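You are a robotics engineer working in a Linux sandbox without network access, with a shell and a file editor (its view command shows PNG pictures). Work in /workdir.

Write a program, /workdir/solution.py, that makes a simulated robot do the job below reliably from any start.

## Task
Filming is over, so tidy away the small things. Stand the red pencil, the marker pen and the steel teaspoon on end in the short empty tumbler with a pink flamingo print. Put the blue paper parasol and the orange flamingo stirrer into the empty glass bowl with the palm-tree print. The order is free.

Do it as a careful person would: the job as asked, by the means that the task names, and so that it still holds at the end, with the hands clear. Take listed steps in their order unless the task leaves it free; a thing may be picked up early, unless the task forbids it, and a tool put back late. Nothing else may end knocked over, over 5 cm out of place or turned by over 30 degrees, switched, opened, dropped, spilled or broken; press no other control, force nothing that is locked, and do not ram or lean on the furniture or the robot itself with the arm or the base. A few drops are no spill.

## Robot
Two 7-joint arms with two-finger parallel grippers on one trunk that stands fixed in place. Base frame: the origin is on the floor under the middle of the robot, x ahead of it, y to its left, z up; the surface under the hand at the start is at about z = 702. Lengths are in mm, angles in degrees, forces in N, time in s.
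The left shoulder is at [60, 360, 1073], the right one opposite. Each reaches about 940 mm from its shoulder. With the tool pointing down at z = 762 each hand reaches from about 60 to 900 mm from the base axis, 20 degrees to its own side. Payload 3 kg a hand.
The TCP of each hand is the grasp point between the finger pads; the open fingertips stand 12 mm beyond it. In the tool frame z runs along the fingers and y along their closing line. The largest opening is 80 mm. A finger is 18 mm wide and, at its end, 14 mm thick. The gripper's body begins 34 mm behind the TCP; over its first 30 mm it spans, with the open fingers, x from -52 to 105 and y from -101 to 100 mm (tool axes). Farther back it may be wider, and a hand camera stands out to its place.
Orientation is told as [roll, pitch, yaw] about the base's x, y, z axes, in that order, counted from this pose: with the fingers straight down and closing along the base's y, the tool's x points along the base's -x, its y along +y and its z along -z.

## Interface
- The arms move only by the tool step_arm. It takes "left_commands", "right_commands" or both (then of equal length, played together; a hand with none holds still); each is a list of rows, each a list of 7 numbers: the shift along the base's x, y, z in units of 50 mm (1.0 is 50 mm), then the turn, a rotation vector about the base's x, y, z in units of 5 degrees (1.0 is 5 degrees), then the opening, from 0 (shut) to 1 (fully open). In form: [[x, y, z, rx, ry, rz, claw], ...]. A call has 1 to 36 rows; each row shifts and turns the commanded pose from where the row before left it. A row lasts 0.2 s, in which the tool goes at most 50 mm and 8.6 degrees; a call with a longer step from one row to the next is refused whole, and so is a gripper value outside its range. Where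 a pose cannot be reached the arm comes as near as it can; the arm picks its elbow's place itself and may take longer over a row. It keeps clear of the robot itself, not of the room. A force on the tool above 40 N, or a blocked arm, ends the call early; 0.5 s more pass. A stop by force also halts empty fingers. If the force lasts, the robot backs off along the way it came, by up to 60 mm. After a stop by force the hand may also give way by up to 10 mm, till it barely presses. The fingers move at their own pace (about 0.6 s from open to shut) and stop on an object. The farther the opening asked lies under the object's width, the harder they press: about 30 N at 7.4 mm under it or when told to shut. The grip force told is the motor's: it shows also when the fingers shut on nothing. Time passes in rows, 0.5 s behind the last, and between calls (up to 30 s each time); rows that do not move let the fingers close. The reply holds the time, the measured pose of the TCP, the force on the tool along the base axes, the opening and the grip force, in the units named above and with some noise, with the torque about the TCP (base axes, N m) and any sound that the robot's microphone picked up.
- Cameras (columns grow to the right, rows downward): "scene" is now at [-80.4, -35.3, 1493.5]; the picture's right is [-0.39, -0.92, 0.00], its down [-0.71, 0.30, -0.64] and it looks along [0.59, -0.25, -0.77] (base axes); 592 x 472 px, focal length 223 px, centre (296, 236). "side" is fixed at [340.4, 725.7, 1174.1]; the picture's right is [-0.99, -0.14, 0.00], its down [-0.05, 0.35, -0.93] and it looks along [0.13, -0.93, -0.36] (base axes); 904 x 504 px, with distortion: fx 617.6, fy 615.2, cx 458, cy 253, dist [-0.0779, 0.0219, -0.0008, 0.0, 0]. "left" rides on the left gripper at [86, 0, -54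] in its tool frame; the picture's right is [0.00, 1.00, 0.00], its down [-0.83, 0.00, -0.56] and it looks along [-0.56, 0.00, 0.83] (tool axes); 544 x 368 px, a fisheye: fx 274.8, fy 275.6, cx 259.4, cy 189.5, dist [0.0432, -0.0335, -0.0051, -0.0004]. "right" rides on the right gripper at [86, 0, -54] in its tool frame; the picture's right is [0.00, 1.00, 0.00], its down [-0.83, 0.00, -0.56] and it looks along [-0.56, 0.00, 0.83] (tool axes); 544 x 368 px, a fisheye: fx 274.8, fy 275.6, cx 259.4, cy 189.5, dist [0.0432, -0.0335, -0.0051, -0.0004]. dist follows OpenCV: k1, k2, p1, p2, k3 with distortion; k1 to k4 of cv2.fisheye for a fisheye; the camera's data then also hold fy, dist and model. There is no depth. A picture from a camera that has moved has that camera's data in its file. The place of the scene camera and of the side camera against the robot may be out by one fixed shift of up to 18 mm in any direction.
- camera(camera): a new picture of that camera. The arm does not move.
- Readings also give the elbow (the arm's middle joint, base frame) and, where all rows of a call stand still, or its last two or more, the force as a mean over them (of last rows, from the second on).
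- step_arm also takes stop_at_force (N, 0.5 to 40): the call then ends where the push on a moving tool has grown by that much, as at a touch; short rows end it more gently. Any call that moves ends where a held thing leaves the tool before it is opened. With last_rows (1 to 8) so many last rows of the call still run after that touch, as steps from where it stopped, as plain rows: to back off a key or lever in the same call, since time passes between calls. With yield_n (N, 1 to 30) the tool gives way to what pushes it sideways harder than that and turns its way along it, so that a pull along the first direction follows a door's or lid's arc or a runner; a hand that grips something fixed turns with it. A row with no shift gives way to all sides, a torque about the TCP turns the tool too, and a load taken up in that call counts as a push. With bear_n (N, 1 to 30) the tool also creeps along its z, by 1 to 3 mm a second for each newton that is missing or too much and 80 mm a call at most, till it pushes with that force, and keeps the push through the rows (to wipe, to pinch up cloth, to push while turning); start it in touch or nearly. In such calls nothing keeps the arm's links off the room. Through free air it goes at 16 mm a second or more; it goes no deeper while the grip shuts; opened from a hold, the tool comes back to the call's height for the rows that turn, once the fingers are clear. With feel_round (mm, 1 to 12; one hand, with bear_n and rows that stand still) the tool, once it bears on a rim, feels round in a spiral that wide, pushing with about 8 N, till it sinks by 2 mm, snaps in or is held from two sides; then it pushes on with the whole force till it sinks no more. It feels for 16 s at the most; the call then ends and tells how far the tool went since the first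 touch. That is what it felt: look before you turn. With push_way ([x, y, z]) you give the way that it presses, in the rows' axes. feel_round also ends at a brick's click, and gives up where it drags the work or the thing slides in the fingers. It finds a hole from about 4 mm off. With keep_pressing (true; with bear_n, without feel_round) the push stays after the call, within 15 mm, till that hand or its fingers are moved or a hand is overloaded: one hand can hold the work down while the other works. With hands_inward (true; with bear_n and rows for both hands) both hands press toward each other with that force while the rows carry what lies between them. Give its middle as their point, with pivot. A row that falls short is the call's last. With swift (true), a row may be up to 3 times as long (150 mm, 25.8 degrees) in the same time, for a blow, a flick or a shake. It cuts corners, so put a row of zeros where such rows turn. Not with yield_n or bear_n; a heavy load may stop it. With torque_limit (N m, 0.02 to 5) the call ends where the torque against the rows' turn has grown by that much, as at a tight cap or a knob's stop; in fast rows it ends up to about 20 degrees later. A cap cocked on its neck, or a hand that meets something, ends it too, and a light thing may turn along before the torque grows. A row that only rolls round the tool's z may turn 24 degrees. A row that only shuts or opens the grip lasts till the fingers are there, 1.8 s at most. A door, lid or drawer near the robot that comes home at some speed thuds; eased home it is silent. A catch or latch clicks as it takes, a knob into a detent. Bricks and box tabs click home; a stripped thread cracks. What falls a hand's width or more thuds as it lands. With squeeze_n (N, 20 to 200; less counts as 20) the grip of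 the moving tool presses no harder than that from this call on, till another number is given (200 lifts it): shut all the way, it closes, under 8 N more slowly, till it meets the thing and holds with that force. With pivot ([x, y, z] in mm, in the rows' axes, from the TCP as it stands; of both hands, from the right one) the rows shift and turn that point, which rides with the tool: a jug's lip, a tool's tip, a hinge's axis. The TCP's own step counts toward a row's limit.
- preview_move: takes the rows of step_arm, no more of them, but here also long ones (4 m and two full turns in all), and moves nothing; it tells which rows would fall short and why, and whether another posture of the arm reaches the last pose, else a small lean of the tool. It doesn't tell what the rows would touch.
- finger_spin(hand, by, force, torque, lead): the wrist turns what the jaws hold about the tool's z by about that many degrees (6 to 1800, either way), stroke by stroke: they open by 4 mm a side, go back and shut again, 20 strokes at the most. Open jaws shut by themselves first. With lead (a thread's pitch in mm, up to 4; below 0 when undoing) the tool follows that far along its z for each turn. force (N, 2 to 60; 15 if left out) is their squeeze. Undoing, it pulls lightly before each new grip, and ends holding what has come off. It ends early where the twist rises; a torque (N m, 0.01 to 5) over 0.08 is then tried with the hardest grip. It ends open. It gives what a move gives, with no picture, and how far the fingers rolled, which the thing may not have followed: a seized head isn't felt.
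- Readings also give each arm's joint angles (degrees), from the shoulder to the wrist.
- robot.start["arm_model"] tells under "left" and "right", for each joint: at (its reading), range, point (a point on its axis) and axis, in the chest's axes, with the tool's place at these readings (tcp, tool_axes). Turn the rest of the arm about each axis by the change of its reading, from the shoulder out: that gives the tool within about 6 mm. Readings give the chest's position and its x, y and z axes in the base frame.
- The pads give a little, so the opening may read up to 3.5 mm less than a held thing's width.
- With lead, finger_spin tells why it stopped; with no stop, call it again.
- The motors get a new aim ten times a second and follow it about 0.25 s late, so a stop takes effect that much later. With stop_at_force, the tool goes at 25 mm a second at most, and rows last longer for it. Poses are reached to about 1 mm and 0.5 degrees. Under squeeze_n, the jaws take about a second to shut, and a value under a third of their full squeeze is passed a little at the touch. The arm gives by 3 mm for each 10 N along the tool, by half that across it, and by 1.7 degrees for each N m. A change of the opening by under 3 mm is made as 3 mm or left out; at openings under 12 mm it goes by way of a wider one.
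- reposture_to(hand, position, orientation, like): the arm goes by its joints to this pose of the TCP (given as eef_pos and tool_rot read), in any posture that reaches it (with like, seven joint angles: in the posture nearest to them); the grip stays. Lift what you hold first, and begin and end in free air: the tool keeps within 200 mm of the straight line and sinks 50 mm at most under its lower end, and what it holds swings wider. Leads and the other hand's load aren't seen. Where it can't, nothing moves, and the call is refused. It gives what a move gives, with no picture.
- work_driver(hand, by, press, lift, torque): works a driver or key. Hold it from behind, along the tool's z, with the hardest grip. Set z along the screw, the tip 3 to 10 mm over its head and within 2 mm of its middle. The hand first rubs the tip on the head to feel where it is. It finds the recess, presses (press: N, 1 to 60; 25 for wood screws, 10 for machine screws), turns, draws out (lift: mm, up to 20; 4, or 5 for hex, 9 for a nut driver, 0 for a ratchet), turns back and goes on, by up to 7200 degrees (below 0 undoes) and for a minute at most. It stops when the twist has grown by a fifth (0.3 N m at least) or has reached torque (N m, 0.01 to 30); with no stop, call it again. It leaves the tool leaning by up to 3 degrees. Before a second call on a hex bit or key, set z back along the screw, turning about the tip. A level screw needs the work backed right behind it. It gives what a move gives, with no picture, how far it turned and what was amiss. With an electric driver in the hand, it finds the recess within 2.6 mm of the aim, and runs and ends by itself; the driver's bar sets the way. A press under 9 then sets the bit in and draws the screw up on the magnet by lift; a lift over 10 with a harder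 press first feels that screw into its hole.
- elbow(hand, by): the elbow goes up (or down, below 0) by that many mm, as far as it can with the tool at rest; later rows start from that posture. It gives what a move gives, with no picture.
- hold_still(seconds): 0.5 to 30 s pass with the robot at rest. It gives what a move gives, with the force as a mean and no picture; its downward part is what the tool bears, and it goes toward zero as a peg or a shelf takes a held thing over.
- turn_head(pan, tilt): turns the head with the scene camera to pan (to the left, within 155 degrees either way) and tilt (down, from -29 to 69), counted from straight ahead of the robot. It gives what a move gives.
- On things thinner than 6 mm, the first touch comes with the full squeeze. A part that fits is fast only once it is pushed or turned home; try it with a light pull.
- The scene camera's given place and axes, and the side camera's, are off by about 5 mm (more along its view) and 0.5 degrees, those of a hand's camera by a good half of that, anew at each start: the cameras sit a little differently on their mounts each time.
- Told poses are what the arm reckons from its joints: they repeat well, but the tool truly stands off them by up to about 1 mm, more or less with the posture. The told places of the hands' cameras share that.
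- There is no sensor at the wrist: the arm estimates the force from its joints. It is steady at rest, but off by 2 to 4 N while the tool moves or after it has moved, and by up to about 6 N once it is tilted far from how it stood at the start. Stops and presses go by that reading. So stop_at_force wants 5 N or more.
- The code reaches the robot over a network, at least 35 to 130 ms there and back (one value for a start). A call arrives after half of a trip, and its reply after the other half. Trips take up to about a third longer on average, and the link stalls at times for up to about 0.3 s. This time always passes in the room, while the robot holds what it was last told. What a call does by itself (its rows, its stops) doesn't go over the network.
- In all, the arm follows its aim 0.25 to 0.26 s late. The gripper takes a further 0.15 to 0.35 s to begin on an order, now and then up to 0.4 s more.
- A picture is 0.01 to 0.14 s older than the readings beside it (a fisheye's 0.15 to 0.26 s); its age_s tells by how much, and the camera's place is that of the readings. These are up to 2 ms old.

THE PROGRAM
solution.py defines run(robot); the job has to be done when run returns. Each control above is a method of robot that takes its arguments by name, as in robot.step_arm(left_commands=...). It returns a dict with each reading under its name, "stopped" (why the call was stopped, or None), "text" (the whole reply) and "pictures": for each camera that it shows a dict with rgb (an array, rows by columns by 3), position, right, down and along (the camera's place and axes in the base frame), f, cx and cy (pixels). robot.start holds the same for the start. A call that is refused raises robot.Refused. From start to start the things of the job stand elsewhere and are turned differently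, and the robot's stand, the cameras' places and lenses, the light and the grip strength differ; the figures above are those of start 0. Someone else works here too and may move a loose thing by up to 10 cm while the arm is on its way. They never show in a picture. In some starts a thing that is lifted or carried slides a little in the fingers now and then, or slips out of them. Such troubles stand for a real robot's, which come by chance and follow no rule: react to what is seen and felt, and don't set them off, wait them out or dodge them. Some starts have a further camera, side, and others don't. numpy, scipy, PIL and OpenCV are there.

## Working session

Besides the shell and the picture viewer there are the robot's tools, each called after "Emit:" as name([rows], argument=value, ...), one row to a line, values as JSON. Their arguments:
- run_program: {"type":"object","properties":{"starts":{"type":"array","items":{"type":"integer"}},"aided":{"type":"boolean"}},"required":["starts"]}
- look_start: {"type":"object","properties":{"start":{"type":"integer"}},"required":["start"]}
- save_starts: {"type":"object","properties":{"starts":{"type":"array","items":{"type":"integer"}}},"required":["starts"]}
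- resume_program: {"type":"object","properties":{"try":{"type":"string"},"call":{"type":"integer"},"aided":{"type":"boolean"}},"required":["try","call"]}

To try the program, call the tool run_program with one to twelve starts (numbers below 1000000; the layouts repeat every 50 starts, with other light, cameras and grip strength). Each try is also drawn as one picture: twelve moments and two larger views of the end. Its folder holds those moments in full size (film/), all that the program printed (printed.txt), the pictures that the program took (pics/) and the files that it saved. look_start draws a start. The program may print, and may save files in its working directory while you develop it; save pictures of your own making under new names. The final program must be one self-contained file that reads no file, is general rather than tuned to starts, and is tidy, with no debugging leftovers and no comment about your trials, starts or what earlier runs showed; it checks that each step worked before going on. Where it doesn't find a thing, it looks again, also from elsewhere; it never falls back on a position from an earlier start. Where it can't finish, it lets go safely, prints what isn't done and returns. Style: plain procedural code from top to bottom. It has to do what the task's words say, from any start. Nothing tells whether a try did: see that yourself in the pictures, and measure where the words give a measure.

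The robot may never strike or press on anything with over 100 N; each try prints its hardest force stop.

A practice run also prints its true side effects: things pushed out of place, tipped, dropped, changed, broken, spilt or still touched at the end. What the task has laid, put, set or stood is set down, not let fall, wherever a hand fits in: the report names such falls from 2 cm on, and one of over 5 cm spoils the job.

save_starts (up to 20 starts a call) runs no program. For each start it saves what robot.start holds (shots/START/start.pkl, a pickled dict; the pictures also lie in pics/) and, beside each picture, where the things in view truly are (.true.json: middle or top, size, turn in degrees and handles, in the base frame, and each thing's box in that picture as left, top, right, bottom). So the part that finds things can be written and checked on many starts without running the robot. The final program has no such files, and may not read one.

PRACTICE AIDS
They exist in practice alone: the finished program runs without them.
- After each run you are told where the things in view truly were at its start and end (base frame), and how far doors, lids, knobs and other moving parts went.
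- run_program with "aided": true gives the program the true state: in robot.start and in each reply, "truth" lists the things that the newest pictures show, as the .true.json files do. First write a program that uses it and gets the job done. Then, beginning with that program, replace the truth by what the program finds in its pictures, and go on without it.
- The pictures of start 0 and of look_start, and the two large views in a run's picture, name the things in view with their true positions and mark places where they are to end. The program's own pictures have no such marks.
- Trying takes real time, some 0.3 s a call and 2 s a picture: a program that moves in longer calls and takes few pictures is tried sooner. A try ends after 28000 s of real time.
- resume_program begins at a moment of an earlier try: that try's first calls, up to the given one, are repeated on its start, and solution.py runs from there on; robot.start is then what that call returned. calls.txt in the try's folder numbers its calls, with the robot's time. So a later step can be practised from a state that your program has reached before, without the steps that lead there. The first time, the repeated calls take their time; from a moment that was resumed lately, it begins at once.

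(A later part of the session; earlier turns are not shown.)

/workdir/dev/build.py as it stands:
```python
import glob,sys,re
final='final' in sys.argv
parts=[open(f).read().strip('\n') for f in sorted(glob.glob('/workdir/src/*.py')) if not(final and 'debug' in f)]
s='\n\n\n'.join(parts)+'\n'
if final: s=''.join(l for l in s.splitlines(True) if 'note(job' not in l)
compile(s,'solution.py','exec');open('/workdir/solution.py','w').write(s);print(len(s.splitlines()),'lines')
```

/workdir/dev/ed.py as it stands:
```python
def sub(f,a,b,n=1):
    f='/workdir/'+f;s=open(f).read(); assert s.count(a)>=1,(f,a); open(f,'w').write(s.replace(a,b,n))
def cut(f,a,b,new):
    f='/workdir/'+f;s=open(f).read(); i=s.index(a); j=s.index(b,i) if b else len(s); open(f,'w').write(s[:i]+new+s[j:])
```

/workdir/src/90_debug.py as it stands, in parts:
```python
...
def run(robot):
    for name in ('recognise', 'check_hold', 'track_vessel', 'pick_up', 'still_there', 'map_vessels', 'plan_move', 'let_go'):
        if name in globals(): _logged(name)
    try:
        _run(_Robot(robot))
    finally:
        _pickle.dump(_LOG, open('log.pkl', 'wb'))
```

Emit:
run_program(starts=[40,41,42,43,44,45,46,47,48,49], aided=false)

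```text
start 40: the program ran to its end; ended at 614 s after 200 calls; force stops 0; side effects: none; picture: runs/033_start40/film.png
truly, at the start (base frame, mm): pencil middle [488.0, 202.0, 706.0], turned -144.0 degrees; flamingo tumbler middle [676.0, 65.0, 745.0], turned -145.0 degrees; marker pen middle [491.0, -31.0, 711.0], turned 10.0 degrees; teaspoon middle [808.0, 257.0, 709.0], turned -79.0 degrees; paper cocktail parasol middle [871.0, 69.0, 830.0], turned -85.0 degrees; medium palm-print bowl middle [625.0, -225.0, 742.0], turned -85.0 degrees; flamingo stirrer middle [888.0, 79.0, 808.0], turned -89.0 degrees; palm-print tumbler middle [470.0, -300.0, 745.0], turned -90.0 degrees; big palm-print bowl middle [850.0, -156.0, 758.0], turned -90.0 degrees; potted climbing plant middle [740.0, -420.0, 815.0], turned -90.0 degrees; spotted paper straw middle [892.0, 65.0, 825.0], turned -88.0 degrees; small palm-print bowl middle [310.0, -130.0, 738.0], turned -90.0 degrees; small nursery pot middle [545.0, -470.0, 744.0], turned -90.0 degrees; tall flamingo glass middle [879.0, 70.0, 782.0], turned -90.0 degrees; small flamingo bowl middle [330.0, -290.0, 738.0], turned -90.0 degrees; flamingo tumbler middle [929.0, -310.0, 745.0], turned -90.0 degrees
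truly, at the end (base frame, mm): pencil middle [665.0, 54.0, 792.0], turned 90.0 degrees; flamingo tumbler middle [680.0, 63.0, 745.0], turned -141.0 degrees; marker pen middle [676.0, 44.0, 775.0], turned 36.0 degrees; teaspoon middle [666.0, 54.0, 768.0], turned 51.0 degrees; paper cocktail parasol middle [619.0, -236.0, 725.0], turned 23.0 degrees; medium palm-print bowl middle [625.0, -225.0, 742.0], turned -85.0 degrees; flamingo stirrer middle [614.0, -191.0, 759.0], turned 106.0 degrees; flour scoop middle [380.0, -520.0, 723.0], turned -90.0 degrees; small nursery pot middle [545.0, -470.0, 744.0], turned -90.0 degrees; wooden spoon middle [250.0, -520.0, 710.0], turned -90.0 degrees; potted tradescantia middle [316.0, -812.0, 863.0], turned -90.0 degrees; kitchen scale tare button middle [499.0, -730.0, 721.0], slid to -0.0 (shut 0.0, open 2.0); kitchen scale middle [585.0, -675.0, 711.0], turned -90.0 degrees; palm-print tumbler middle [470.0, -300.0, 745.0], turned -90.0 degrees; small flamingo bowl middle [330.0, -290.0, 738.0], turned -90.0 degrees
truly, parts that move: left table drawer slides from 0 (shut) to 300 (open) mm: 0 at the start, 0 to 0 on the way, 0 at the end; pull-out reading board slides from 0 (shut) to 150 (open) mm: 150 at the start, 150 to 150 on the way, 150 at the end; kitchen scale tare button slides from 0 (shut) to 2 (open) mm: -0 at the start, -0 to -0 on the way, -0 at the end
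All put away.

start 41: the program ran to its end; ended at 643 s after 205 calls; force stops 0; side effects: none; picture: runs/033_start41/film.png
truly, at the start (base frame, mm): pencil middle [490.0, 228.0, 706.0], turned 163.0 degrees; flamingo tumbler middle [642.0, 207.0, 745.0], turned -38.0 degrees; marker pen middle [324.0, -30.0, 711.0], turned -9.0 degrees; teaspoon middle [771.0, 76.0, 709.0], turned -105.0 degrees; paper cocktail parasol middle [871.0, 20.0, 830.0], turned -85.0 degrees; medium palm-print bowl middle [625.0, -275.0, 742.0], turned -85.0 degrees; flamingo stirrer middle [888.0, 29.0, 808.0], turned -89.0 degrees; big palm-print bowl middle [850.0, -205.0, 758.0], turned -90.0 degrees; palm-print tumbler middle [470.0, -350.0, 745.0], turned -90.0 degrees; spotted paper straw middle [892.0, 15.0, 825.0], turned -88.0 degrees; potted climbing plant middle [740.0, -470.0, 815.0], turned -90.0 degrees; tall flamingo glass middle [879.0, 21.0, 782.0], turned -90.0 degrees; small palm-print bowl middle [310.0, -180.0, 738.0], turned -90.0 degrees
truly, at the end (base frame, mm): pencil middle [662.0, 226.0, 785.0], turned 16.0 degrees; flamingo tumbler middle [642.0, 207.0, 745.0], turned -38.0 degrees; marker pen middle [636.0, 187.0, 776.0], turned -156.0 degrees; teaspoon middle [631.0, 196.0, 768.0], turned 38.0 degrees; paper cocktail parasol middle [619.0, -276.0, 725.0], turned -130.0 degrees; medium palm-print bowl middle [625.0, -275.0, 742.0], turned -85.0 degrees; flamingo stirrer middle [612.0, -243.0, 760.0], turned 136.0 degrees; flour scoop middle [380.0, -570.0, 723.0], turned -90.0 degrees; small nursery pot middle [545.0, -520.0, 744.0], turned -90.0 degrees; wooden spoon middle [250.0, -570.0, 710.0], turned -90.0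 degrees; small flamingo bowl middle [330.0, -340.0, 738.0], turned -90.0 degrees; palm-print tumbler middle [470.0, -350.0, 745.0], turned -90.0 degrees; potted tradescantia middle [316.0, -862.0, 863.0], turned -90.0 degrees; kitchen scale tare button middle [499.0, -780.0, 721.0], slid to -0.0 (shut 0.0, open 2.0)
truly, parts that move: kitchen scale tare button slides from 0 (shut) to 2 (open) mm: -0 at the start, -0 to -0 on the way, -0 at the end; left table drawer slides from 0 (shut) to 300 (open) mm: 0 at the start, 0 to 0 on the way, 0 at the end; pull-out reading board slides from 0 (shut) to 150 (open) mm: 150 at the start, 150 to 150 on the way, 150 at the end
All put away.

start 42: the program ran to its end; ended at 673 s after 214 calls; force stops 0; side effects: none; picture: runs/033_start42/film.png
truly, at the start (base frame, mm): pencil middle [538.0, 207.0, 706.0], turned -163.0 degrees; flamingo tumbler middle [535.0, -39.0, 745.0], turned 94.0 degrees; marker pen middle [352.0, 165.0, 711.0], turned -140.0 degrees; teaspoon middle [856.0, 237.0, 709.0], turned -159.0 degrees; paper cocktail parasol middle [871.0, 19.0, 830.0], turned -85.0 degrees; medium palm-print bowl middle [625.0, -275.0, 742.0], turned -85.0 degrees; flamingo stirrer middle [888.0, 29.0, 808.0], turned -89.0 degrees; palm-print tumbler middle [470.0, -350.0, 745.0], turned -90.0 degrees; small palm-print bowl middle [310.0, -180.0, 738.0], turned -90.0 degrees
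truly, at the end (base frame, mm): pencil middle [509.0, -23.0, 791.0], turned -16.0 degrees; flamingo tumbler middle [535.0, -39.0, 745.0], turned 94.0 degrees; marker pen middle [517.0, -50.0, 776.0], turned -16.0 degrees; teaspoon middle [519.0, -36.0, 768.0], turned 3.0 degrees; paper cocktail parasol middle [619.0, -285.0, 725.0], turned 24.0 degrees; medium palm-print bowl middle [625.0, -275.0, 742.0], turned -85.0 degrees; flamingo stirrer middle [616.0, -240.0, 759.0], turned 105.0 degrees; flour scoop middle [380.0, -570.0, 723.0], turned -90.0 degrees; small nursery pot middle [545.0, -520.0, 744.0], turned -90.0 degrees; wooden spoon middle [250.0, -570.0, 710.0], turned -90.0 degrees; small flamingo bowl middle [330.0, -340.0, 738.0], turned -90.0 degrees; palm-print tumbler middle [470.0, -350.0, 745.0], turned -90.0 degrees; potted tradescantia middle [316.0, -862.0, 863.0], turned -90.0 degrees; kitchen scale tare button middle [499.0, -780.0, 721.0], slid to -0.0 (shut 0.0, open 2.0)
truly, parts that move: kitchen scale tare button slides from 0 (shut) to 2 (open) mm: -0 at the start, -0 to -0 on the way, -0 at the end; left table drawer slides from 0 (shut) to 300 (open) mm: 0 at the start, 0 to 0 on the way, 0 at the end; pull-out reading board slides from 0 (shut) to 150 (open) mm: 150 at the start, 150 to 150 on the way, 150 at the end
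All put away.

start 43: the program ran to its end; ended at 605 s after 199 calls; force stops 0; side effects: none; picture: runs/033_start43/film.png
truly, at the start (base frame, mm): pencil middle [401.0, 210.0, 706.0], turned 70.0 degrees; flamingo tumbler middle [637.0, -63.0, 745.0], turned 22.0 degrees; marker pen middle [501.0, -111.0, 711.0], turned 166.0 degrees; teaspoon middle [712.0, 218.0, 709.0], turned 17.0 degrees; paper cocktail parasol middle [871.0, 19.0, 830.0], turned -85.0 degrees; medium palm-print bowl middle [625.0, -275.0, 742.0], turned -85.0 degrees; flamingo stirrer middle [888.0, 29.0, 808.0], turned -89.0 degrees; palm-print tumbler middle [470.0, -350.0, 745.0], turned -90.0 degrees; big palm-print bowl middle [850.0, -206.0, 758.0], turned -90.0 degrees; potted climbing plant middle [740.0, -470.0, 815.0], turned -90.0 degrees; spotted paper straw middle [892.0, 15.0, 825.0], turned -88.0 degrees
truly, at the end (base frame, mm): pencil middle [622.0, -71.0, 791.0], turned 79.0 degrees; flamingo tumbler middle [637.0, -63.0, 745.0], turned 22.0 degrees; marker pen middle [635.0, -82.0, 774.0], turned -137.0 degrees; teaspoon middle [625.0, -74.0, 769.0], turned 56.0 degrees; paper cocktail parasol middle [622.0, -279.0, 725.0], turned -138.0 degrees; medium palm-print bowl middle [625.0, -275.0, 742.0], turned -85.0 degrees; flamingo stirrer middle [598.0, -272.0, 769.0], turned 147.0 degrees; flour scoop middle [380.0, -570.0, 723.0], turned -90.0 degrees; small nursery pot middle [545.0, -520.0, 744.0], turned -90.0 degrees; wooden spoon middle [250.0, -570.0, 710.0], turned -90.0 degrees; small flamingo bowl middle [330.0, -340.0, 738.0], turned -90.0 degrees; palm-print tumbler middle [470.0, -350.0, 745.0], turned -90.0 degrees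; potted tradescantia middle [316.0, -862.0, 863.0], turned -90.0 degrees; kitchen scale tare button middle [499.0, -780.0, 721.0], slid to -0.0 (shut 0.0, open 2.0)
truly, parts that move: kitchen scale tare button slides from 0 (shut) to 2 (open) mm: -0 at the start, -0 to -0 on the way, -0 at the end; left table drawer slides from 0 (shut) to 300 (open) mm: 0 at the start, 0 to 0 on the way, 0 at the end; pull-out reading board slides from 0 (shut) to 150 (open) mm: 150 at the start, 150 to 150 on the way, 150 at the end
All put away.

start 44: the program ran to its end; ended at 588 s after 192 calls; force stops 0; side effects: none; picture: runs/033_start44/film.png
truly, at the start (base frame, mm): pencil middle [450.0, 169.0, 706.0], turned -2.0 degrees; flamingo tumbler middle [621.0, 195.0, 745.0], turned 125.0 degrees; marker pen middle [471.0, 4.0, 711.0], turned 30.0 degrees; teaspoon middle [739.0, 82.0, 709.0], turned 103.0 degrees; paper cocktail parasol middle [871.0, 20.0, 830.0], turned -85.0 degrees; medium palm-print bowl middle [561.0, -195.0, 742.0], turned 167.0 degrees; flamingo stirrer middle [888.0, 29.0, 808.0], turned -89.0 degrees; big palm-print bowl middle [850.0, -205.0, 758.0], turned -90.0 degrees; spotted paper straw middle [892.0, 15.0, 825.0], turned -88.0 degrees; palm-print tumbler middle [470.0, -350.0, 745.0], turned -90.0 degrees; tall flamingo glass middle [879.0, 21.0, 782.0], turned -90.0 degrees; potted climbing plant middle [740.0, -470.0, 815.0], turned -90.0 degrees; small palm-print bowl middle [310.0, -180.0, 738.0], turned -90.0 degrees
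truly, at the end (base frame, mm): pencil middle [628.0, 222.0, 785.0], turned -133.0 degrees; flamingo tumbler middle [622.0, 195.0, 745.0], turned 126.0 degrees; marker pen middle [623.0, 173.0, 776.0], turned 43.0 degrees; teaspoon middle [614.0, 182.0, 767.0], turned 60.0 degrees; paper cocktail parasol middle [561.0, -192.0, 725.0], turned -34.0 degrees; medium palm-print bowl middle [561.0, -195.0, 742.0], turned 167.0 degrees; flamingo stirrer middle [526.0, -187.0, 758.0], turned 158.0 degrees; flour scoop middle [380.0, -570.0, 723.0], turned -90.0 degrees; small nursery pot middle [545.0, -520.0, 744.0], turned -90.0 degrees; wooden spoon middle [250.0, -570.0, 710.0], turned -90.0 degrees; small flamingo bowl middle [330.0, -340.0, 738.0], turned -90.0 degrees; palm-print tumbler middle [470.0, -350.0, 745.0], turned -90.0 degrees; potted tradescantia middle [316.0, -862.0, 863.0], turned -90.0 degrees; kitchen scale tare button middle [499.0, -780.0, 721.0], slid to -0.0 (shut 0.0, open 2.0)
truly, parts that move: kitchen scale tare button slides from 0 (shut) to 2 (open) mm: -0 at the start, -0 to -0 on the way, -0 at the end; left table drawer slides from 0 (shut) to 300 (open) mm: 0 at the start, 0 to 0 on the way, 0 at the end; pull-out reading board slides from 0 (shut) to 150 (open) mm: 150 at the start, 150 to 150 on the way, 150 at the end
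All put away.

start 45: the program ran to its end; ended at 628 s after 197 calls; force stops 0; side effects: none; picture: runs/033_start45/film.png
truly, at the start (base frame, mm): pencil middle [344.0, 155.0, 706.0], turned 52.0 degrees; flamingo tumbler middle [609.0, -66.0, 745.0], turned -15.0 degrees; marker pen middle [517.0, 240.0, 711.0], turned -160.0 degrees; teaspoon middle [751.0, 237.0, 709.0], turned -41.0 degrees; paper cocktail parasol middle [871.0, 69.0, 830.0], turned -85.0 degrees; medium palm-print bowl middle [625.0, -225.0, 742.0], turned -85.0 degrees; flamingo stirrer middle [888.0, 79.0, 808.0], turned -89.0 degrees; palm-print tumbler middle [470.0, -300.0, 745.0], turned -90.0 degrees; big palm-print bowl middle [850.0, -156.0, 758.0], turned -90.0 degrees; small palm-print bowl middle [310.0, -130.0, 738.0], turned -90.0 degrees; potted climbing plant middle [740.0, -420.0, 815.0], turned -90.0 degrees; spotted paper straw middle [892.0, 65.0, 825.0], turned -88.0 degrees; small flamingo bowl middle [330.0, -290.0, 738.0], turned -90.0 degrees; tall flamingo glass middle [879.0, 70.0, 782.0], turned -90.0 degrees
truly, at the end (base frame, mm): pencil middle [611.0, -93.0, 784.0], turned 65.0 degrees; flamingo tumbler middle [609.0, -66.0, 745.0], turned -15.0 degrees; marker pen middle [593.0, -74.0, 775.0], turned 68.0 degrees; teaspoon middle [623.0, -58.0, 768.0], turned -131.0 degrees; paper cocktail parasol middle [622.0, -229.0, 725.0], turned -139.0 degrees; medium palm-print bowl middle [625.0, -225.0, 742.0], turned -85.0 degrees; flamingo stirrer middle [597.0, -224.0, 769.0], turned 150.0 degrees; flour scoop middle [380.0, -520.0, 723.0], turned -90.0 degrees; small nursery pot middle [545.0, -470.0, 744.0], turned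 -90.0 degrees; wooden spoon middle [250.0, -520.0, 710.0], turned -90.0 degrees; potted tradescantia middle [316.0, -812.0, 863.0], turned -90.0 degrees; kitchen scale tare button middle [499.0, -730.0, 721.0], slid to -0.0 (shut 0.0, open 2.0); kitchen scale middle [585.0, -675.0, 711.0], turned -90.0 degrees; palm-print tumbler middle [470.0, -300.0, 745.0], turned -90.0 degrees; small flamingo bowl middle [330.0, -290.0, 738.0], turned -90.0 degrees
truly, parts that move: kitchen scale tare button slides from 0 (shut) to 2 (open) mm: -0 at the start, -0 to -0 on the way, -0 at the end; left table drawer slides from 0 (shut) to 300 (open) mm: 0 at the start, 0 to 0 on the way, 0 at the end; pull-out reading board slides from 0 (shut) to 150 (open) mm: 150 at the start, 150 to 150 on the way, 150 at the end
All put away.

start 46: the program ran to its end; ended at 575 s after 191 calls; force stops 1, the hardest at 40 N; side effects: none; picture: runs/033_start46/film.png
truly, at the start (base frame, mm): pencil middle [298.0, 17.0, 706.0], turned -138.0 degrees; flamingo tumbler middle [764.0, 185.0, 745.0], turned -79.0 degrees; marker pen middle [515.0, 30.0, 711.0], turned 57.0 degrees; teaspoon middle [512.0, 238.0, 709.0], turned -151.0 degrees; paper cocktail parasol middle [871.0, 20.0, 830.0], turned -85.0 degrees; medium palm-print bowl middle [518.0, -201.0, 742.0], turned 86.0 degrees; flamingo stirrer middle [888.0, 29.0, 808.0], turned -89.0 degrees; palm-print tumbler middle [470.0, -350.0, 745.0], turned -90.0 degrees; potted climbing plant middle [740.0, -470.0, 815.0], turned -90.0 degrees; big palm-print bowl middle [850.0, -205.0, 758.0], turned -90.0 degrees; small nursery pot middle [545.0, -520.0, 744.0], turned -90.0 degrees; small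 flamingo bowl middle [330.0, -340.0, 738.0], turned -90.0 degrees; small palm-print bowl middle [310.0, -180.0, 738.0], turned -90.0 degrees; flamingo tumbler middle [929.0, -360.0, 745.0], turned -90.0 degrees
truly, at the end (base frame, mm): pencil middle [761.0, 211.0, 783.0], turned -104.0 degrees; flamingo tumbler middle [766.0, 185.0, 745.0], turned -79.0 degrees; marker pen middle [766.0, 164.0, 776.0], turned 46.0 degrees; teaspoon middle [755.0, 173.0, 768.0], turned 62.0 degrees; paper cocktail parasol middle [522.0, -198.0, 725.0], turned -65.0 degrees; medium palm-print bowl middle [518.0, -201.0, 742.0], turned 86.0 degrees; flamingo stirrer middle [484.0, -187.0, 759.0], turned 148.0 degrees; flour scoop middle [380.0, -570.0, 723.0], turned -90.0 degrees; small nursery pot middle [545.0, -520.0, 744.0], turned -90.0 degrees; wooden spoon middle [250.0, -570.0, 710.0], turned -90.0 degrees; small flamingo bowl middle [330.0, -340.0, 738.0], turned -90.0 degrees; palm-print tumbler middle [470.0, -350.0, 745.0], turned -90.0 degrees; potted tradescantia middle [316.0, -862.0, 863.0], turned -90.0 degrees; kitchen scale tare button middle [499.0, -780.0, 721.0], slid to -0.0 (shut 0.0, open 2.0)
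truly, parts that move: kitchen scale tare button slides from 0 (shut) to 2 (open) mm: -0 at the start, -0 to -0 on the way, -0 at the end; left table drawer slides from 0 (shut) to 300 (open) mm: 0 at the start, 0 to 0 on the way, 0 at the end; pull-out reading board slides from 0 (shut) to 150 (open) mm: 150 at the start, 150 to 150 on the way, 150 at the end
All put away.

start 47: the program ran to its end; ended at 597 s after 194 calls; force stops 1, the hardest at 40 N; side effects: none; picture: runs/033_start47/film.png
truly, at the start (base frame, mm): pencil middle [526.0, 146.0, 706.0], turned -16.0 degrees; flamingo tumbler middle [464.0, 43.0, 745.0], turned 143.0 degrees; marker pen middle [490.0, -74.0, 711.0], turned 28.0 degrees; teaspoon middle [761.0, 235.0, 709.0], turned 129.0 degrees; paper cocktail parasol middle [871.0, 20.0, 830.0], turned -85.0 degrees; medium palm-print bowl middle [625.0, -275.0, 742.0], turned -85.0 degrees; flamingo stirrer middle [888.0, 29.0, 808.0], turned -89.0 degrees; palm-print tumbler middle [470.0, -350.0, 745.0], turned -90.0 degrees; small palm-print bowl middle [310.0, -180.0, 738.0], turned -90.0 degrees
truly, at the end (base frame, mm): pencil middle [454.0, 35.0, 792.0], turned 163.0 degrees; flamingo tumbler middle [464.0, 43.0, 745.0], turned 143.0 degrees; marker pen middle [445.0, 43.0, 776.0], turned -134.0 degrees; teaspoon middle [452.0, 33.0, 768.0], turned 33.0 degrees; paper cocktail parasol middle [624.0, -272.0, 725.0], turned 10.0 degrees; medium palm-print bowl middle [625.0, -275.0, 742.0], turned -85.0 degrees; flamingo stirrer middle [591.0, -262.0, 758.0], turned 172.0 degrees; flour scoop middle [380.0, -570.0, 723.0], turned -90.0 degrees; small nursery pot middle [545.0, -520.0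, 744.0], turned -90.0 degrees; wooden spoon middle [250.0, -570.0, 710.0], turned -90.0 degrees; small flamingo bowl middle [330.0, -340.0, 738.0], turned -90.0 degrees; palm-print tumbler middle [470.0, -350.0, 745.0], turned -90.0 degrees; potted tradescantia middle [316.0, -862.0, 863.0], turned -90.0 degrees; kitchen scale tare button middle [499.0, -780.0, 721.0], slid to -0.0 (shut 0.0, open 2.0)
truly, parts that move: kitchen scale tare button slides from 0 (shut) to 2 (open) mm: -0 at the start, -0 to -0 on the way, -0 at the end; left table drawer slides from 0 (shut) to 300 (open) mm: 0 at the start, 0 to 0 on the way, 0 at the end; pull-out reading board slides from 0 (shut) to 150 (open) mm: 150 at the start, 150 to 150 on the way, 150 at the end
All put away.

start 48: the program ran to its end; ended at 1053 s after 365 calls; force stops 2, the hardest at 40 N; side effects: none; picture: runs/033_start48/film.png
truly, at the start (base frame, mm): pencil middle [353.0, 77.0, 706.0], turned 34.0 degrees; flamingo tumbler middle [751.0, 221.0, 745.0], turned -25.0 degrees; marker pen middle [498.0, 52.0, 711.0], turned -56.0 degrees; teaspoon middle [510.0, 250.0, 709.0], turned -33.0 degrees; paper cocktail parasol middle [871.0, 19.0, 830.0], turned -85.0 degrees; medium palm-print bowl middle [611.0, -173.0, 742.0], turned 8.0 degrees; flamingo stirrer middle [888.0, 29.0, 808.0], turned -89.0 degrees; palm-print tumbler middle [470.0, -350.0, 745.0], turned -90.0 degrees; big palm-print bowl middle [850.0, -206.0, 758.0], turned -90.0 degrees; potted climbing plant middle [740.0, -470.0, 815.0], turned -90.0 degrees; small palm-print bowl middle [310.0, -180.0, 738.0], turned -90.0 degrees; spotted paper straw middle [892.0, 15.0, 825.0], turned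 -88.0 degrees; small flamingo bowl middle [330.0, -340.0, 738.0], turned -90.0 degrees; tall flamingo glass middle [879.0, 20.0, 782.0], turned -90.0 degrees
truly, at the end (base frame, mm): pencil middle [764.0, 245.0, 785.0], turned 90.0 degrees; flamingo tumbler middle [751.0, 221.0, 745.0], turned -25.0 degrees; marker pen middle [541.0, -1.0, 711.0], turned 0.0 degrees; teaspoon middle [755.0, 236.0, 767.0], turned -103.0 degrees; paper cocktail parasol middle [608.0, -171.0, 725.0], turned 160.0 degrees; medium palm-print bowl middle [611.0, -173.0, 742.0], turned 8.0 degrees; flamingo stirrer middle [577.0, -164.0, 758.0], turned 169.0 degrees; flour scoop middle [380.0, -570.0, 723.0], turned -90.0 degrees; small nursery pot middle [545.0, -520.0, 744.0], turned -90.0 degrees; wooden spoon middle [250.0, -570.0, 710.0], turned -90.0 degrees; small flamingo bowl middle [330.0, -340.0, 738.0], turned -90.0 degrees; palm-print tumbler middle [470.0, -350.0, 745.0], turned -90.0 degrees; potted tradescantia middle [316.0, -862.0, 863.0], turned -90.0 degrees; kitchen scale tare button middle [499.0, -780.0, 721.0], slid to -0.0 (shut 0.0, open 2.0)
truly, parts that move: kitchen scale tare button slides from 0 (shut) to 2 (open) mm: -0 at the start, -0 to -0 on the way, -0 at the end; left table drawer slides from 0 (shut) to 300 (open) mm: 0 at the start, 0 to 0 on the way, 0 at the end; pull-out reading board slides from 0 (shut) to 150 (open) mm: 150 at the start, 150 to 150 on the way, 150 at the end
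Not done: the marker is not seen in the tumbler

start 49: the program ran to its end; ended at 593 s after 196 calls; force stops 1, the hardest at 40 N; side effects: none; picture: runs/033_start49/film.png
truly, at the start (base frame, mm): pencil middle [658.0, -11.0, 706.0], turned 53.0 degrees; flamingo tumbler middle [779.0, 122.0, 745.0], turned -60.0 degrees; marker pen middle [489.0, -55.0, 711.0], turned 14.0 degrees; teaspoon middle [666.0, 201.0, 709.0], turned -87.0 degrees; paper cocktail parasol middle [871.0, 20.0, 830.0], turned -85.0 degrees; medium palm-print bowl middle [632.0, -213.0, 742.0], turned -3.0 degrees; flamingo stirrer middle [888.0, 29.0, 808.0], turned -89.0 degrees; palm-print tumbler middle [470.0, -350.0, 745.0], turned -90.0 degrees; potted climbing plant middle [740.0, -470.0, 815.0], turned -90.0 degrees; small nursery pot middle [545.0, -520.0, 744.0], turned -90.0 degrees; small flamingo bowl middle [330.0, -340.0, 738.0], turned -90.0 degrees; big palm-print bowl middle [850.0, -205.0, 758.0], turned -90.0 degrees; small palm-print bowl middle [310.0, -180.0, 738.0], turned -90.0 degrees
truly, at the end (base frame, mm): pencil middle [753.0, 119.0, 784.0], turned -151.0 degrees; flamingo tumbler middle [779.0, 122.0, 745.0], turned -60.0 degrees; marker pen middle [790.0, 105.0, 776.0], turned 74.0 degrees; teaspoon middle [776.0, 105.0, 769.0], turned 102.0 degrees; paper cocktail parasol middle [630.0, -210.0, 725.0], turned -5.0 degrees; medium palm-print bowl middle [632.0, -213.0, 742.0], turned -3.0 degrees; flamingo stirrer middle [597.0, -212.0, 758.0], turned -175.0 degrees; flour scoop middle [380.0, -570.0, 723.0], turned -90.0 degrees; small nursery pot middle [545.0, -520.0, 744.0], turned -90.0 degrees; wooden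 spoon middle [250.0, -570.0, 710.0], turned -90.0 degrees; small flamingo bowl middle [330.0, -340.0, 738.0], turned -90.0 degrees; palm-print tumbler middle [470.0, -350.0, 745.0], turned -90.0 degrees; potted tradescantia middle [316.0, -862.0, 863.0], turned -90.0 degrees; kitchen scale tare button middle [499.0, -780.0, 721.0], slid to -0.0 (shut 0.0, open 2.0)
truly, parts that move: kitchen scale tare button slides from 0 (shut) to 2 (open) mm: -0 at the start, -0 to -0 on the way, -0 at the end; left table drawer slides from 0 (shut) to 300 (open) mm: 0 at the start, 0 to 0 on the way, 0 at the end; pull-out reading board slides from 0 (shut) to 150 (open) mm: 150 at the start, 150 to 150 on the way, 150 at the end
All put away.
```

View /workdir/runs/033_start48/film.png

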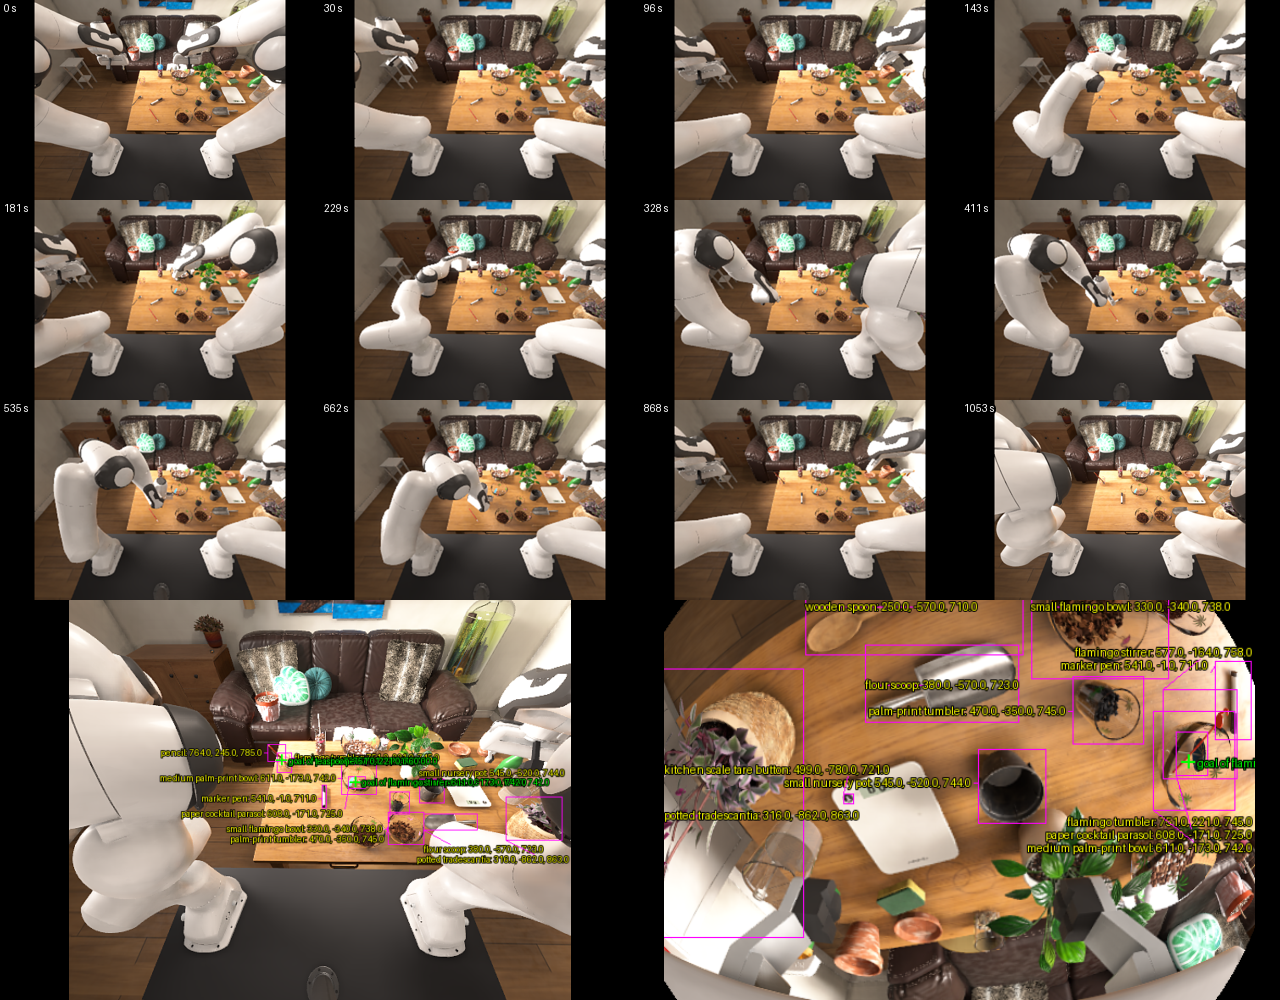

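```bash
cd /workdir; ls runs/033_start48 runs/033_start48/film; ls runs/033_start48/pics | grep png | wc -l; awk '$2>380' runs/033_start48/calls.txt | awk '{printf "%s:%s%s ", $1,$2,substr($4,1,1); if (NF>4) {printf "["; for(i=5;i<=NF;i++) printf "%s ",$i; printf "] "} }' | fold -w 200 | head -40
```

```text
runs/033_start48:
calls.txt
film
film.png
pics
printed.txt
solution.py

runs/033_start48/film:
00_0s.png
01_30s.png
02_96s.png
03_143s.png
04_181s.png
05_229s.png
06_328s.png
07_411s.png
08_535s.png
09_662s.png
10_868s.png
11_1053s.png
129
121:380.1s 122:380.2c 123:385.6s 124:385.6c 125:391.0s 126:391.0c 127:395.6s 128:395.6c 129:410.6s 130:410.6c 131:412.0s 132:415.0s 133:416.9s 134:418.9s 135:420.8s 136:422.0s 137:423.8s 138:428.9s 13
9:429.1c 140:429.9c 141:430.7c 142:431.4c 143:438.5s 144:439.8s 145:442.2s 146:444.0s 147:446.4s 148:449.4s 149:449.4c 150:456.9s 151:457.0c 152:472.1s 153:472.2c 154:473.7s 155:476.3s 156:478.2s 157:
480.0s 158:481.9s 159:483.1s 160:484.9s 161:490.8s 162:491.1c 163:491.8c 164:492.6c 165:493.4c 166:500.4s 167:501.8s 168:504.4s 169:506.3s 170:508.7s 171:511.3s 172:511.4c 173:518.7s 174:518.8c 175:53
5.0s 176:535.1c 177:538.2s 178:538.3c 179:546.2s 180:546.3c 181:563.7s 182:563.8c 183:565.3s 184:568.3s 185:570.2s 186:572.0s 187:574.1s 188:575.3s 189:577.0s 190:582.4s 191:582.7c 192:583.5c 193:584.
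2c 194:585.0c 195:592.3s 196:593.6s 197:596.4s 198:598.3s 199:600.7s 200:603.1s 201:603.2c 202:609.9s 203:610.0c 204:627.1s 205:627.2c 206:628.5s 207:631.4s 208:633.2s 209:634.9s 210:636.9s 211:638.1s
 212:639.8s 213:646.0s 214:646.3c 215:647.0c 216:647.7c 217:648.5c 218:655.9s 219:657.3s 220:659.8s 221:661.8s 222:664.1s 223:666.8s 224:666.8c 225:673.3s 226:673.4c 227:690.7s 228:690.7c 229:692.1s 2
30:694.6s 231:696.4s 232:698.1s 233:699.9s 234:701.0s 235:702.8s 236:709.8s 237:710.0c 238:710.8c 239:711.5c 240:712.4c 241:719.6s 242:721.1s 243:723.4s 244:725.2s 245:727.5s 246:730.8s 247:730.8c 248
:737.6s 249:737.6c 250:742.2s 251:742.2c 252:746.5s 253:746.5c 254:759.4s 255:759.5c 256:761.2s 257:763.7s 258:765.7s 259:767.5s 260:769.4s 261:770.6s 262:772.3s 263:778.8s 264:784.2s 265:784.3c 266:7
84.4c 267:786.6s 268:787.6s 269:792.4s 270:792.4c 271:794.9s 272:797.2s 273:802.4s 274:805.7s 275:805.7c 276:808.8s 277:808.9c 278:812.2s 279:812.2c 280:820.2s 281:820.2c 282:822.9s 283:823.0c 284:827
.6s 285:827.7c 286:832.3s 287:832.3c 288:834.8s 289:834.8c 290:842.7s 291:843.4s 292:847.2s 293:847.3c 294:849.9s 295:850.0c 296:850.1c 297:857.5s 298:857.6c 299:860.0s 300:860.1c 301:868.0s 302:872.1
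s 303:877.2s 304:877.3c 305:885.2s 306:885.2c 307:892.4s 308:892.5c 309:895.5s 310:895.6c 311:900.4s 312:900.5c 313:905.1s 314:905.1c 315:908.6s 316:908.6c 317:916.6s 318:919.2s 319:922.2s 320:922.2c 
321:924.9s 322:924.9c 323:929.6s 324:929.6c 325:938.2s 326:942.9s 327:943.0c 328:945.6s 329:945.7c 330:952.6s 331:957.7s 332:958.0c 333:966.1s 334:966.9s 335:967.0c 336:974.4s 337:974.4c 338:977.4s 33
9:977.5c 340:981.9s 341:982.0c 342:986.0s 343:986.1c 344:989.7s 345:989.7c 346:997.6s 347:1000.1s 348:1003.9s 349:1004.0c 350:1006.8s 351:1006.9c 352:1007.0c 353:1014.4s 354:1014.5c 355:1017.3s 356:10
17.4c 357:1025.4s 358:1029.1s 359:1034.2s 360:1034.2c 361:1042.3s 362:1043.1s 363:1043.1c 364:1052.3s 365:1053.2s 
```

```bash
cd /workdir && python3 dev/build.py && python3 - <<'E'
s=open('solution.py').read()
s=s.replace("'plan_move', 'let_go')","'plan_move', 'let_go', 'watch_hold')")
open('solution.py','w').write(s)
import sys; sys.path.insert(0,'dev')
from ed import *
sub('src/90_debug.py',"'plan_move', 'let_go')","'plan_move', 'let_go', 'watch_hold')")
E
```

```text
1589 lines
```

Emit:
run_program(starts=[48,4546,4649,4741], aided=true)

```text
start 48: the program ran to its end; ended at 654 s after 219 calls; force stops 0; side effects: none; picture: runs/034_start48/film.png
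truly, at the start (base frame, mm): pencil middle [353.0, 77.0, 706.0], turned 34.0 degrees; flamingo tumbler middle [751.0, 221.0, 745.0], turned -25.0 degrees; marker pen middle [498.0, 52.0, 711.0], turned -56.0 degrees; teaspoon middle [510.0, 250.0, 709.0], turned -33.0 degrees; paper cocktail parasol middle [871.0, 19.0, 830.0], turned -85.0 degrees; medium palm-print bowl middle [611.0, -173.0, 742.0], turned 8.0 degrees; flamingo stirrer middle [888.0, 29.0, 808.0], turned -89.0 degrees; palm-print tumbler middle [470.0, -350.0, 745.0], turned -90.0 degrees; big palm-print bowl middle [850.0, -206.0, 758.0], turned -90.0 degrees; potted climbing plant middle [740.0, -470.0, 815.0], turned -90.0 degrees; small palm-print bowl middle [310.0, -180.0, 738.0], turned -90.0 degrees; spotted paper straw middle [892.0, 15.0, 825.0], turned -88.0 degrees; small flamingo bowl middle [330.0, -340.0, 738.0], turned -90.0 degrees; tall flamingo glass middle [879.0, 20.0, 782.0], turned -90.0 degrees
truly, at the end (base frame, mm): pencil middle [729.0, 204.0, 786.0], turned -111.0 degrees; flamingo tumbler middle [751.0, 221.0, 745.0], turned -25.0 degrees; marker pen middle [761.0, 236.0, 775.0], turned -80.0 degrees; teaspoon middle [750.0, 238.0, 769.0], turned -108.0 degrees; paper cocktail parasol middle [603.0, -172.0, 725.0], turned -19.0 degrees; medium palm-print bowl middle [611.0, -173.0, 742.0], turned 8.0 degrees; flamingo stirrer middle [575.0, -180.0, 759.0], turned 178.0 degrees; flour scoop middle [380.0, -570.0, 723.0], turned -90.0 degrees; small nursery pot middle [545.0, -520.0, 744.0], turned -90.0 degrees; wooden spoon middle [250.0, -570.0, 710.0], turned -90.0 degrees; small flamingo bowl middle [330.0, -340.0, 738.0], turned -90.0 degrees; palm-print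 tumbler middle [470.0, -350.0, 745.0], turned -90.0 degrees; potted tradescantia middle [316.0, -862.0, 863.0], turned -90.0 degrees; kitchen scale tare button middle [499.0, -780.0, 721.0], slid to -0.0 (shut 0.0, open 2.0)
truly, parts that move: kitchen scale tare button slides from 0 (shut) to 2 (open) mm: -0 at the start, -0 to -0 on the way, -0 at the end; left table drawer slides from 0 (shut) to 300 (open) mm: 0 at the start, 0 to 0 on the way, 0 at the end; pull-out reading board slides from 0 (shut) to 150 (open) mm: 150 at the start, 150 to 150 on the way, 150 at the end
All put away.

start 4546: the program ran to its end; ended at 584 s after 191 calls; force stops 0; side effects: none; picture: runs/034_start4546/film.png
truly, at the start (base frame, mm): pencil middle [298.0, 17.0, 706.0], turned -138.0 degrees; flamingo tumbler middle [764.0, 185.0, 745.0], turned -79.0 degrees; marker pen middle [515.0, 30.0, 711.0], turned 57.0 degrees; teaspoon middle [512.0, 238.0, 709.0], turned -151.0 degrees; paper cocktail parasol middle [871.0, 20.0, 830.0], turned -85.0 degrees; medium palm-print bowl middle [518.0, -201.0, 742.0], turned 86.0 degrees; flamingo stirrer middle [888.0, 29.0, 808.0], turned -89.0 degrees; big palm-print bowl middle [850.0, -205.0, 758.0], turned -90.0 degrees; palm-print tumbler middle [470.0, -350.0, 745.0], turned -90.0 degrees; potted climbing plant middle [740.0, -470.0, 815.0], turned -90.0 degrees; spotted paper straw middle [892.0, 15.0, 825.0], turned -88.0 degrees
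truly, at the end (base frame, mm): pencil middle [754.0, 210.0, 784.0], turned -98.0 degrees; flamingo tumbler middle [764.0, 185.0, 745.0], turned -79.0 degrees; marker pen middle [764.0, 166.0, 774.0], turned -130.0 degrees; teaspoon middle [754.0, 172.0, 768.0], turned 71.0 degrees; paper cocktail parasol middle [521.0, -197.0, 725.0], turned -92.0 degrees; medium palm-print bowl middle [518.0, -201.0, 742.0], turned 86.0 degrees; flamingo stirrer middle [529.0, -167.0, 759.0], turned 75.0 degrees; flour scoop middle [380.0, -570.0, 723.0], turned -90.0 degrees; small nursery pot middle [545.0, -520.0, 744.0], turned -90.0 degrees; wooden spoon middle [250.0, -570.0, 710.0], turned -90.0 degrees; small flamingo bowl middle [330.0, -340.0, 738.0], turned -90.0 degrees; palm-print tumbler middle [470.0, -350.0, 745.0], turned -90.0 degrees; potted tradescantia middle [316.0, -862.0, 863.0], turned -90.0 degrees; kitchen scale tare button middle [499.0, -780.0, 721.0], slid to -0.0 (shut 0.0, open 2.0)
truly, parts that move: kitchen scale tare button slides from 0 (shut) to 2 (open) mm: -0 at the start, -0 to -0 on the way, -0 at the end; left table drawer slides from 0 (shut) to 300 (open) mm: 0 at the start, 0 to 0 on the way, 0 at the end; pull-out reading board slides from 0 (shut) to 150 (open) mm: 150 at the start, 150 to 150 on the way, 150 at the end
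All put away.

start 4649: the program ran to its end; ended at 592 s after 195 calls; force stops 0; side effects: none; picture: runs/034_start4649/film.png
truly, at the start (base frame, mm): pencil middle [658.0, -11.0, 706.0], turned 53.0 degrees; flamingo tumbler middle [779.0, 122.0, 745.0], turned -60.0 degrees; marker pen middle [489.0, -55.0, 711.0], turned 14.0 degrees; teaspoon middle [666.0, 201.0, 709.0], turned -87.0 degrees; paper cocktail parasol middle [871.0, 19.0, 830.0], turned -85.0 degrees; medium palm-print bowl middle [632.0, -213.0, 742.0], turned -3.0 degrees; flamingo stirrer middle [888.0, 29.0, 808.0], turned -89.0 degrees; potted climbing plant middle [740.0, -470.0, 815.0], turned -90.0 degrees; palm-print tumbler middle [470.0, -350.0, 745.0], turned -90.0 degrees; small nursery pot middle [545.0, -520.0, 744.0], turned -90.0 degrees; spotted paper straw middle [892.0, 15.0, 825.0], turned -88.0 degrees; tall flamingo glass middle [879.0, 20.0, 782.0], turned -90.0 degrees; big palm-print bowl middle [850.0, -206.0, 758.0], turned -90.0 degrees; small flamingo bowl middle [330.0, -340.0, 738.0], turned -90.0 degrees
truly, at the end (base frame, mm): pencil middle [754.0, 121.0, 783.0], turned 27.0 degrees; flamingo tumbler middle [779.0, 122.0, 745.0], turned -60.0 degrees; marker pen middle [789.0, 104.0, 776.0], turned 73.0 degrees; teaspoon middle [775.0, 105.0, 769.0], turned 101.0 degrees; paper cocktail parasol middle [628.0, -208.0, 726.0], turned -3.0 degrees; medium palm-print bowl middle [632.0, -213.0, 742.0], turned -3.0 degrees; flamingo stirrer middle [598.0, -201.0, 759.0], turned 167.0 degrees; flour scoop middle [380.0, -570.0, 723.0], turned -90.0 degrees; small nursery pot middle [545.0, -520.0, 744.0], turned -90.0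 degrees; wooden spoon middle [250.0, -570.0, 710.0], turned -90.0 degrees; small flamingo bowl middle [330.0, -340.0, 738.0], turned -90.0 degrees; palm-print tumbler middle [470.0, -350.0, 745.0], turned -90.0 degrees; potted tradescantia middle [316.0, -862.0, 863.0], turned -90.0 degrees; kitchen scale tare button middle [499.0, -780.0, 721.0], slid to -0.0 (shut 0.0, open 2.0)
truly, parts that move: kitchen scale tare button slides from 0 (shut) to 2 (open) mm: -0 at the start, -0 to -0 on the way, -0 at the end; left table drawer slides from 0 (shut) to 300 (open) mm: 0 at the start, 0 to 0 on the way, 0 at the end; pull-out reading board slides from 0 (shut) to 150 (open) mm: 150 at the start, 150 to 150 on the way, 150 at the end
All put away.

start 4741: the program ran to its end; ended at 593 s after 192 calls; force stops 0; side effects: none; picture: runs/034_start4741/film.png
truly, at the start (base frame, mm): pencil middle [490.0, 228.0, 706.0], turned 163.0 degrees; flamingo tumbler middle [642.0, 207.0, 745.0], turned -38.0 degrees; marker pen middle [324.0, -30.0, 711.0], turned -9.0 degrees; teaspoon middle [771.0, 76.0, 709.0], turned -105.0 degrees; paper cocktail parasol middle [871.0, 19.0, 830.0], turned -85.0 degrees; medium palm-print bowl middle [625.0, -275.0, 742.0], turned -85.0 degrees; flamingo stirrer middle [888.0, 29.0, 808.0], turned -89.0 degrees; big palm-print bowl middle [850.0, -206.0, 758.0], turned -90.0 degrees; palm-print tumbler middle [470.0, -350.0, 745.0], turned -90.0 degrees; potted climbing plant middle [740.0, -470.0, 815.0], turned -90.0 degrees; spotted paper straw middle [892.0, 15.0, 825.0], turned -88.0 degrees; small nursery pot middle [545.0, -520.0, 744.0], turned -90.0 degrees; tall flamingo glass middle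 [879.0, 20.0, 782.0], turned -90.0 degrees; small palm-print bowl middle [310.0, -180.0, 738.0], turned -90.0 degrees; small flamingo bowl middle [330.0, -340.0, 738.0], turned -90.0 degrees; flamingo tumbler middle [929.0, -360.0, 745.0], turned -90.0 degrees
truly, at the end (base frame, mm): pencil middle [653.0, 231.0, 784.0], turned 89.0 degrees; flamingo tumbler middle [642.0, 207.0, 745.0], turned -38.0 degrees; marker pen middle [629.0, 188.0, 778.0], turned -140.0 degrees; teaspoon middle [626.0, 200.0, 769.0], turned 48.0 degrees; paper cocktail parasol middle [624.0, -275.0, 725.0], turned -142.0 degrees; medium palm-print bowl middle [625.0, -275.0, 742.0], turned -85.0 degrees; flamingo stirrer middle [594.0, -273.0, 766.0], turned 134.0 degrees; flour scoop middle [380.0, -570.0, 723.0], turned -90.0 degrees; small nursery pot middle [545.0, -520.0, 744.0], turned -90.0 degrees; wooden spoon middle [250.0, -570.0, 710.0], turned -90.0 degrees; small flamingo bowl middle [330.0, -340.0, 738.0], turned -90.0 degrees; palm-print tumbler middle [470.0, -350.0, 745.0], turned -90.0 degrees; potted tradescantia middle [316.0, -862.0, 863.0], turned -90.0 degrees; kitchen scale tare button middle [499.0, -780.0, 721.0], slid to -0.0 (shut 0.0, open 2.0)
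truly, parts that move: kitchen scale tare button slides from 0 (shut) to 2 (open) mm: -0 at the start, -0 to -0 on the way, -0 at the end; left table drawer slides from 0 (shut) to 300 (open) mm: 0 at the start, 0 to 0 on the way, 0 at the end; pull-out reading board slides from 0 (shut) to 150 (open) mm: 150 at the start, 150 to 150 on the way, 150 at the end
All put away.
```

```bash
cd /workdir && grep -v " track " runs/034_start48/notes.txt | sed -n '18,50p' | cut -c1-150; cat > solution.py <<'E'
import pickle
def run(robot):
    pickle.dump({k: v for k, v in robot.start.items() if k != 'pictures'}, open('now.pkl', 'wb'))
    print(robot.start['text'])
E
```

```text
 178 LOST parasol [ 618. -128.  786.]
 206 rec parasol bow 0.45 [ 604. -172.  726.] [0.18 0.92 0.35]
 229 rec stirrer gla 0.44 tab 0.20 tab 0.23 [882.  27. 807.] [0.06 0.24 0.97]
 229 rec straw gla 0.71 [890.  15. 823.] [0.29 0.03 0.96]
 229 PLAN stirrer left bowl cost 5.64 total 6.38 z 177 tilt 25 flip 1 gap 40
 238 pregrip 0.49 [-2.   1.8  0. ]
 248 grip stirrer 3.9 for 20.0 [ 0.1 -0.1  0.1]
 252 place stirrer cost 0.8 tilt 9 az 179 change 99
 265 hold stirrer 0.23 0.24 by 15.0 gap 3.9
 272 lowered, short 1.3
 299 rec stirrer bow 0.36 tab 0.23 bow 0.28 [ 557. -180.  770.] [-0.86 -0.    0.52]
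 299 rec parasol bow 0.53 [ 603. -172.  726.] [0.18 0.92 0.36]
 324 rec teaspoon tab 0.77 [509. 250. 709.] [-0.83  0.55  0.  ]
 324 PLAN teaspoon left tumbler cost 0.976 total 4.67 z 90 tilt 12 flip -1 gap 27
 339 pregrip 0.85 [ 4.6 -3.6  0. ]
 344 left STOP stopped in row 10 (left hand): the force on the tool changed by as much as was asked; the commanded pose now l short [ 0.5  0.4 -1.7]
 349 grip teaspoon 6.3 for 7.0 [-0.4 -0.5  0.7]
 352 place teaspoon cost 3.7 tilt 56 az 75 change 99
 357 look right cost 19.4
 363 hold teaspoon 0.09 0.24 by 70.0 gap 5.8
 370 lowered, short 1.3
 392 rec teaspoon tum 0.51 tab 0.32 [753. 233. 767.] [0.16 0.57 0.81]
 402 rec marker tab 0.88 [501.  52. 711.] [-0.53  0.85  0.  ]
 402 PLAN marker left tumbler cost 0.518 total 3.8 z 118 tilt 12 flip -1 gap 38
 415 pregrip 0.88 [ 2.5 -8.3  0. ]
 425 grip marker 15.7 for 18.0 [0.7 1.1 0.9]
 428 place marker cost 3.3 tilt 63 az 82 change 99
 461 rec marker tab 0.82 [541.  -2. 711.] [-1.    0.06  0.  ]
 461 PLAN marker left tumbler cost 0.229 total 3.52 z 118 tilt 12 flip -1 gap 38
 474 pregrip 0.88 [ 9.1 -0.2  0. ]
 486 rec marker tab 0.86 [538.  -2. 711.] [-1.    0.06  0.  ]
 486 PLAN marker left tumbler cost 0.234 total 3.53 z 118 tilt 12 flip -1 gap 38
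 501 pregrip 0.88 [11.4  2.8  0. ]
```

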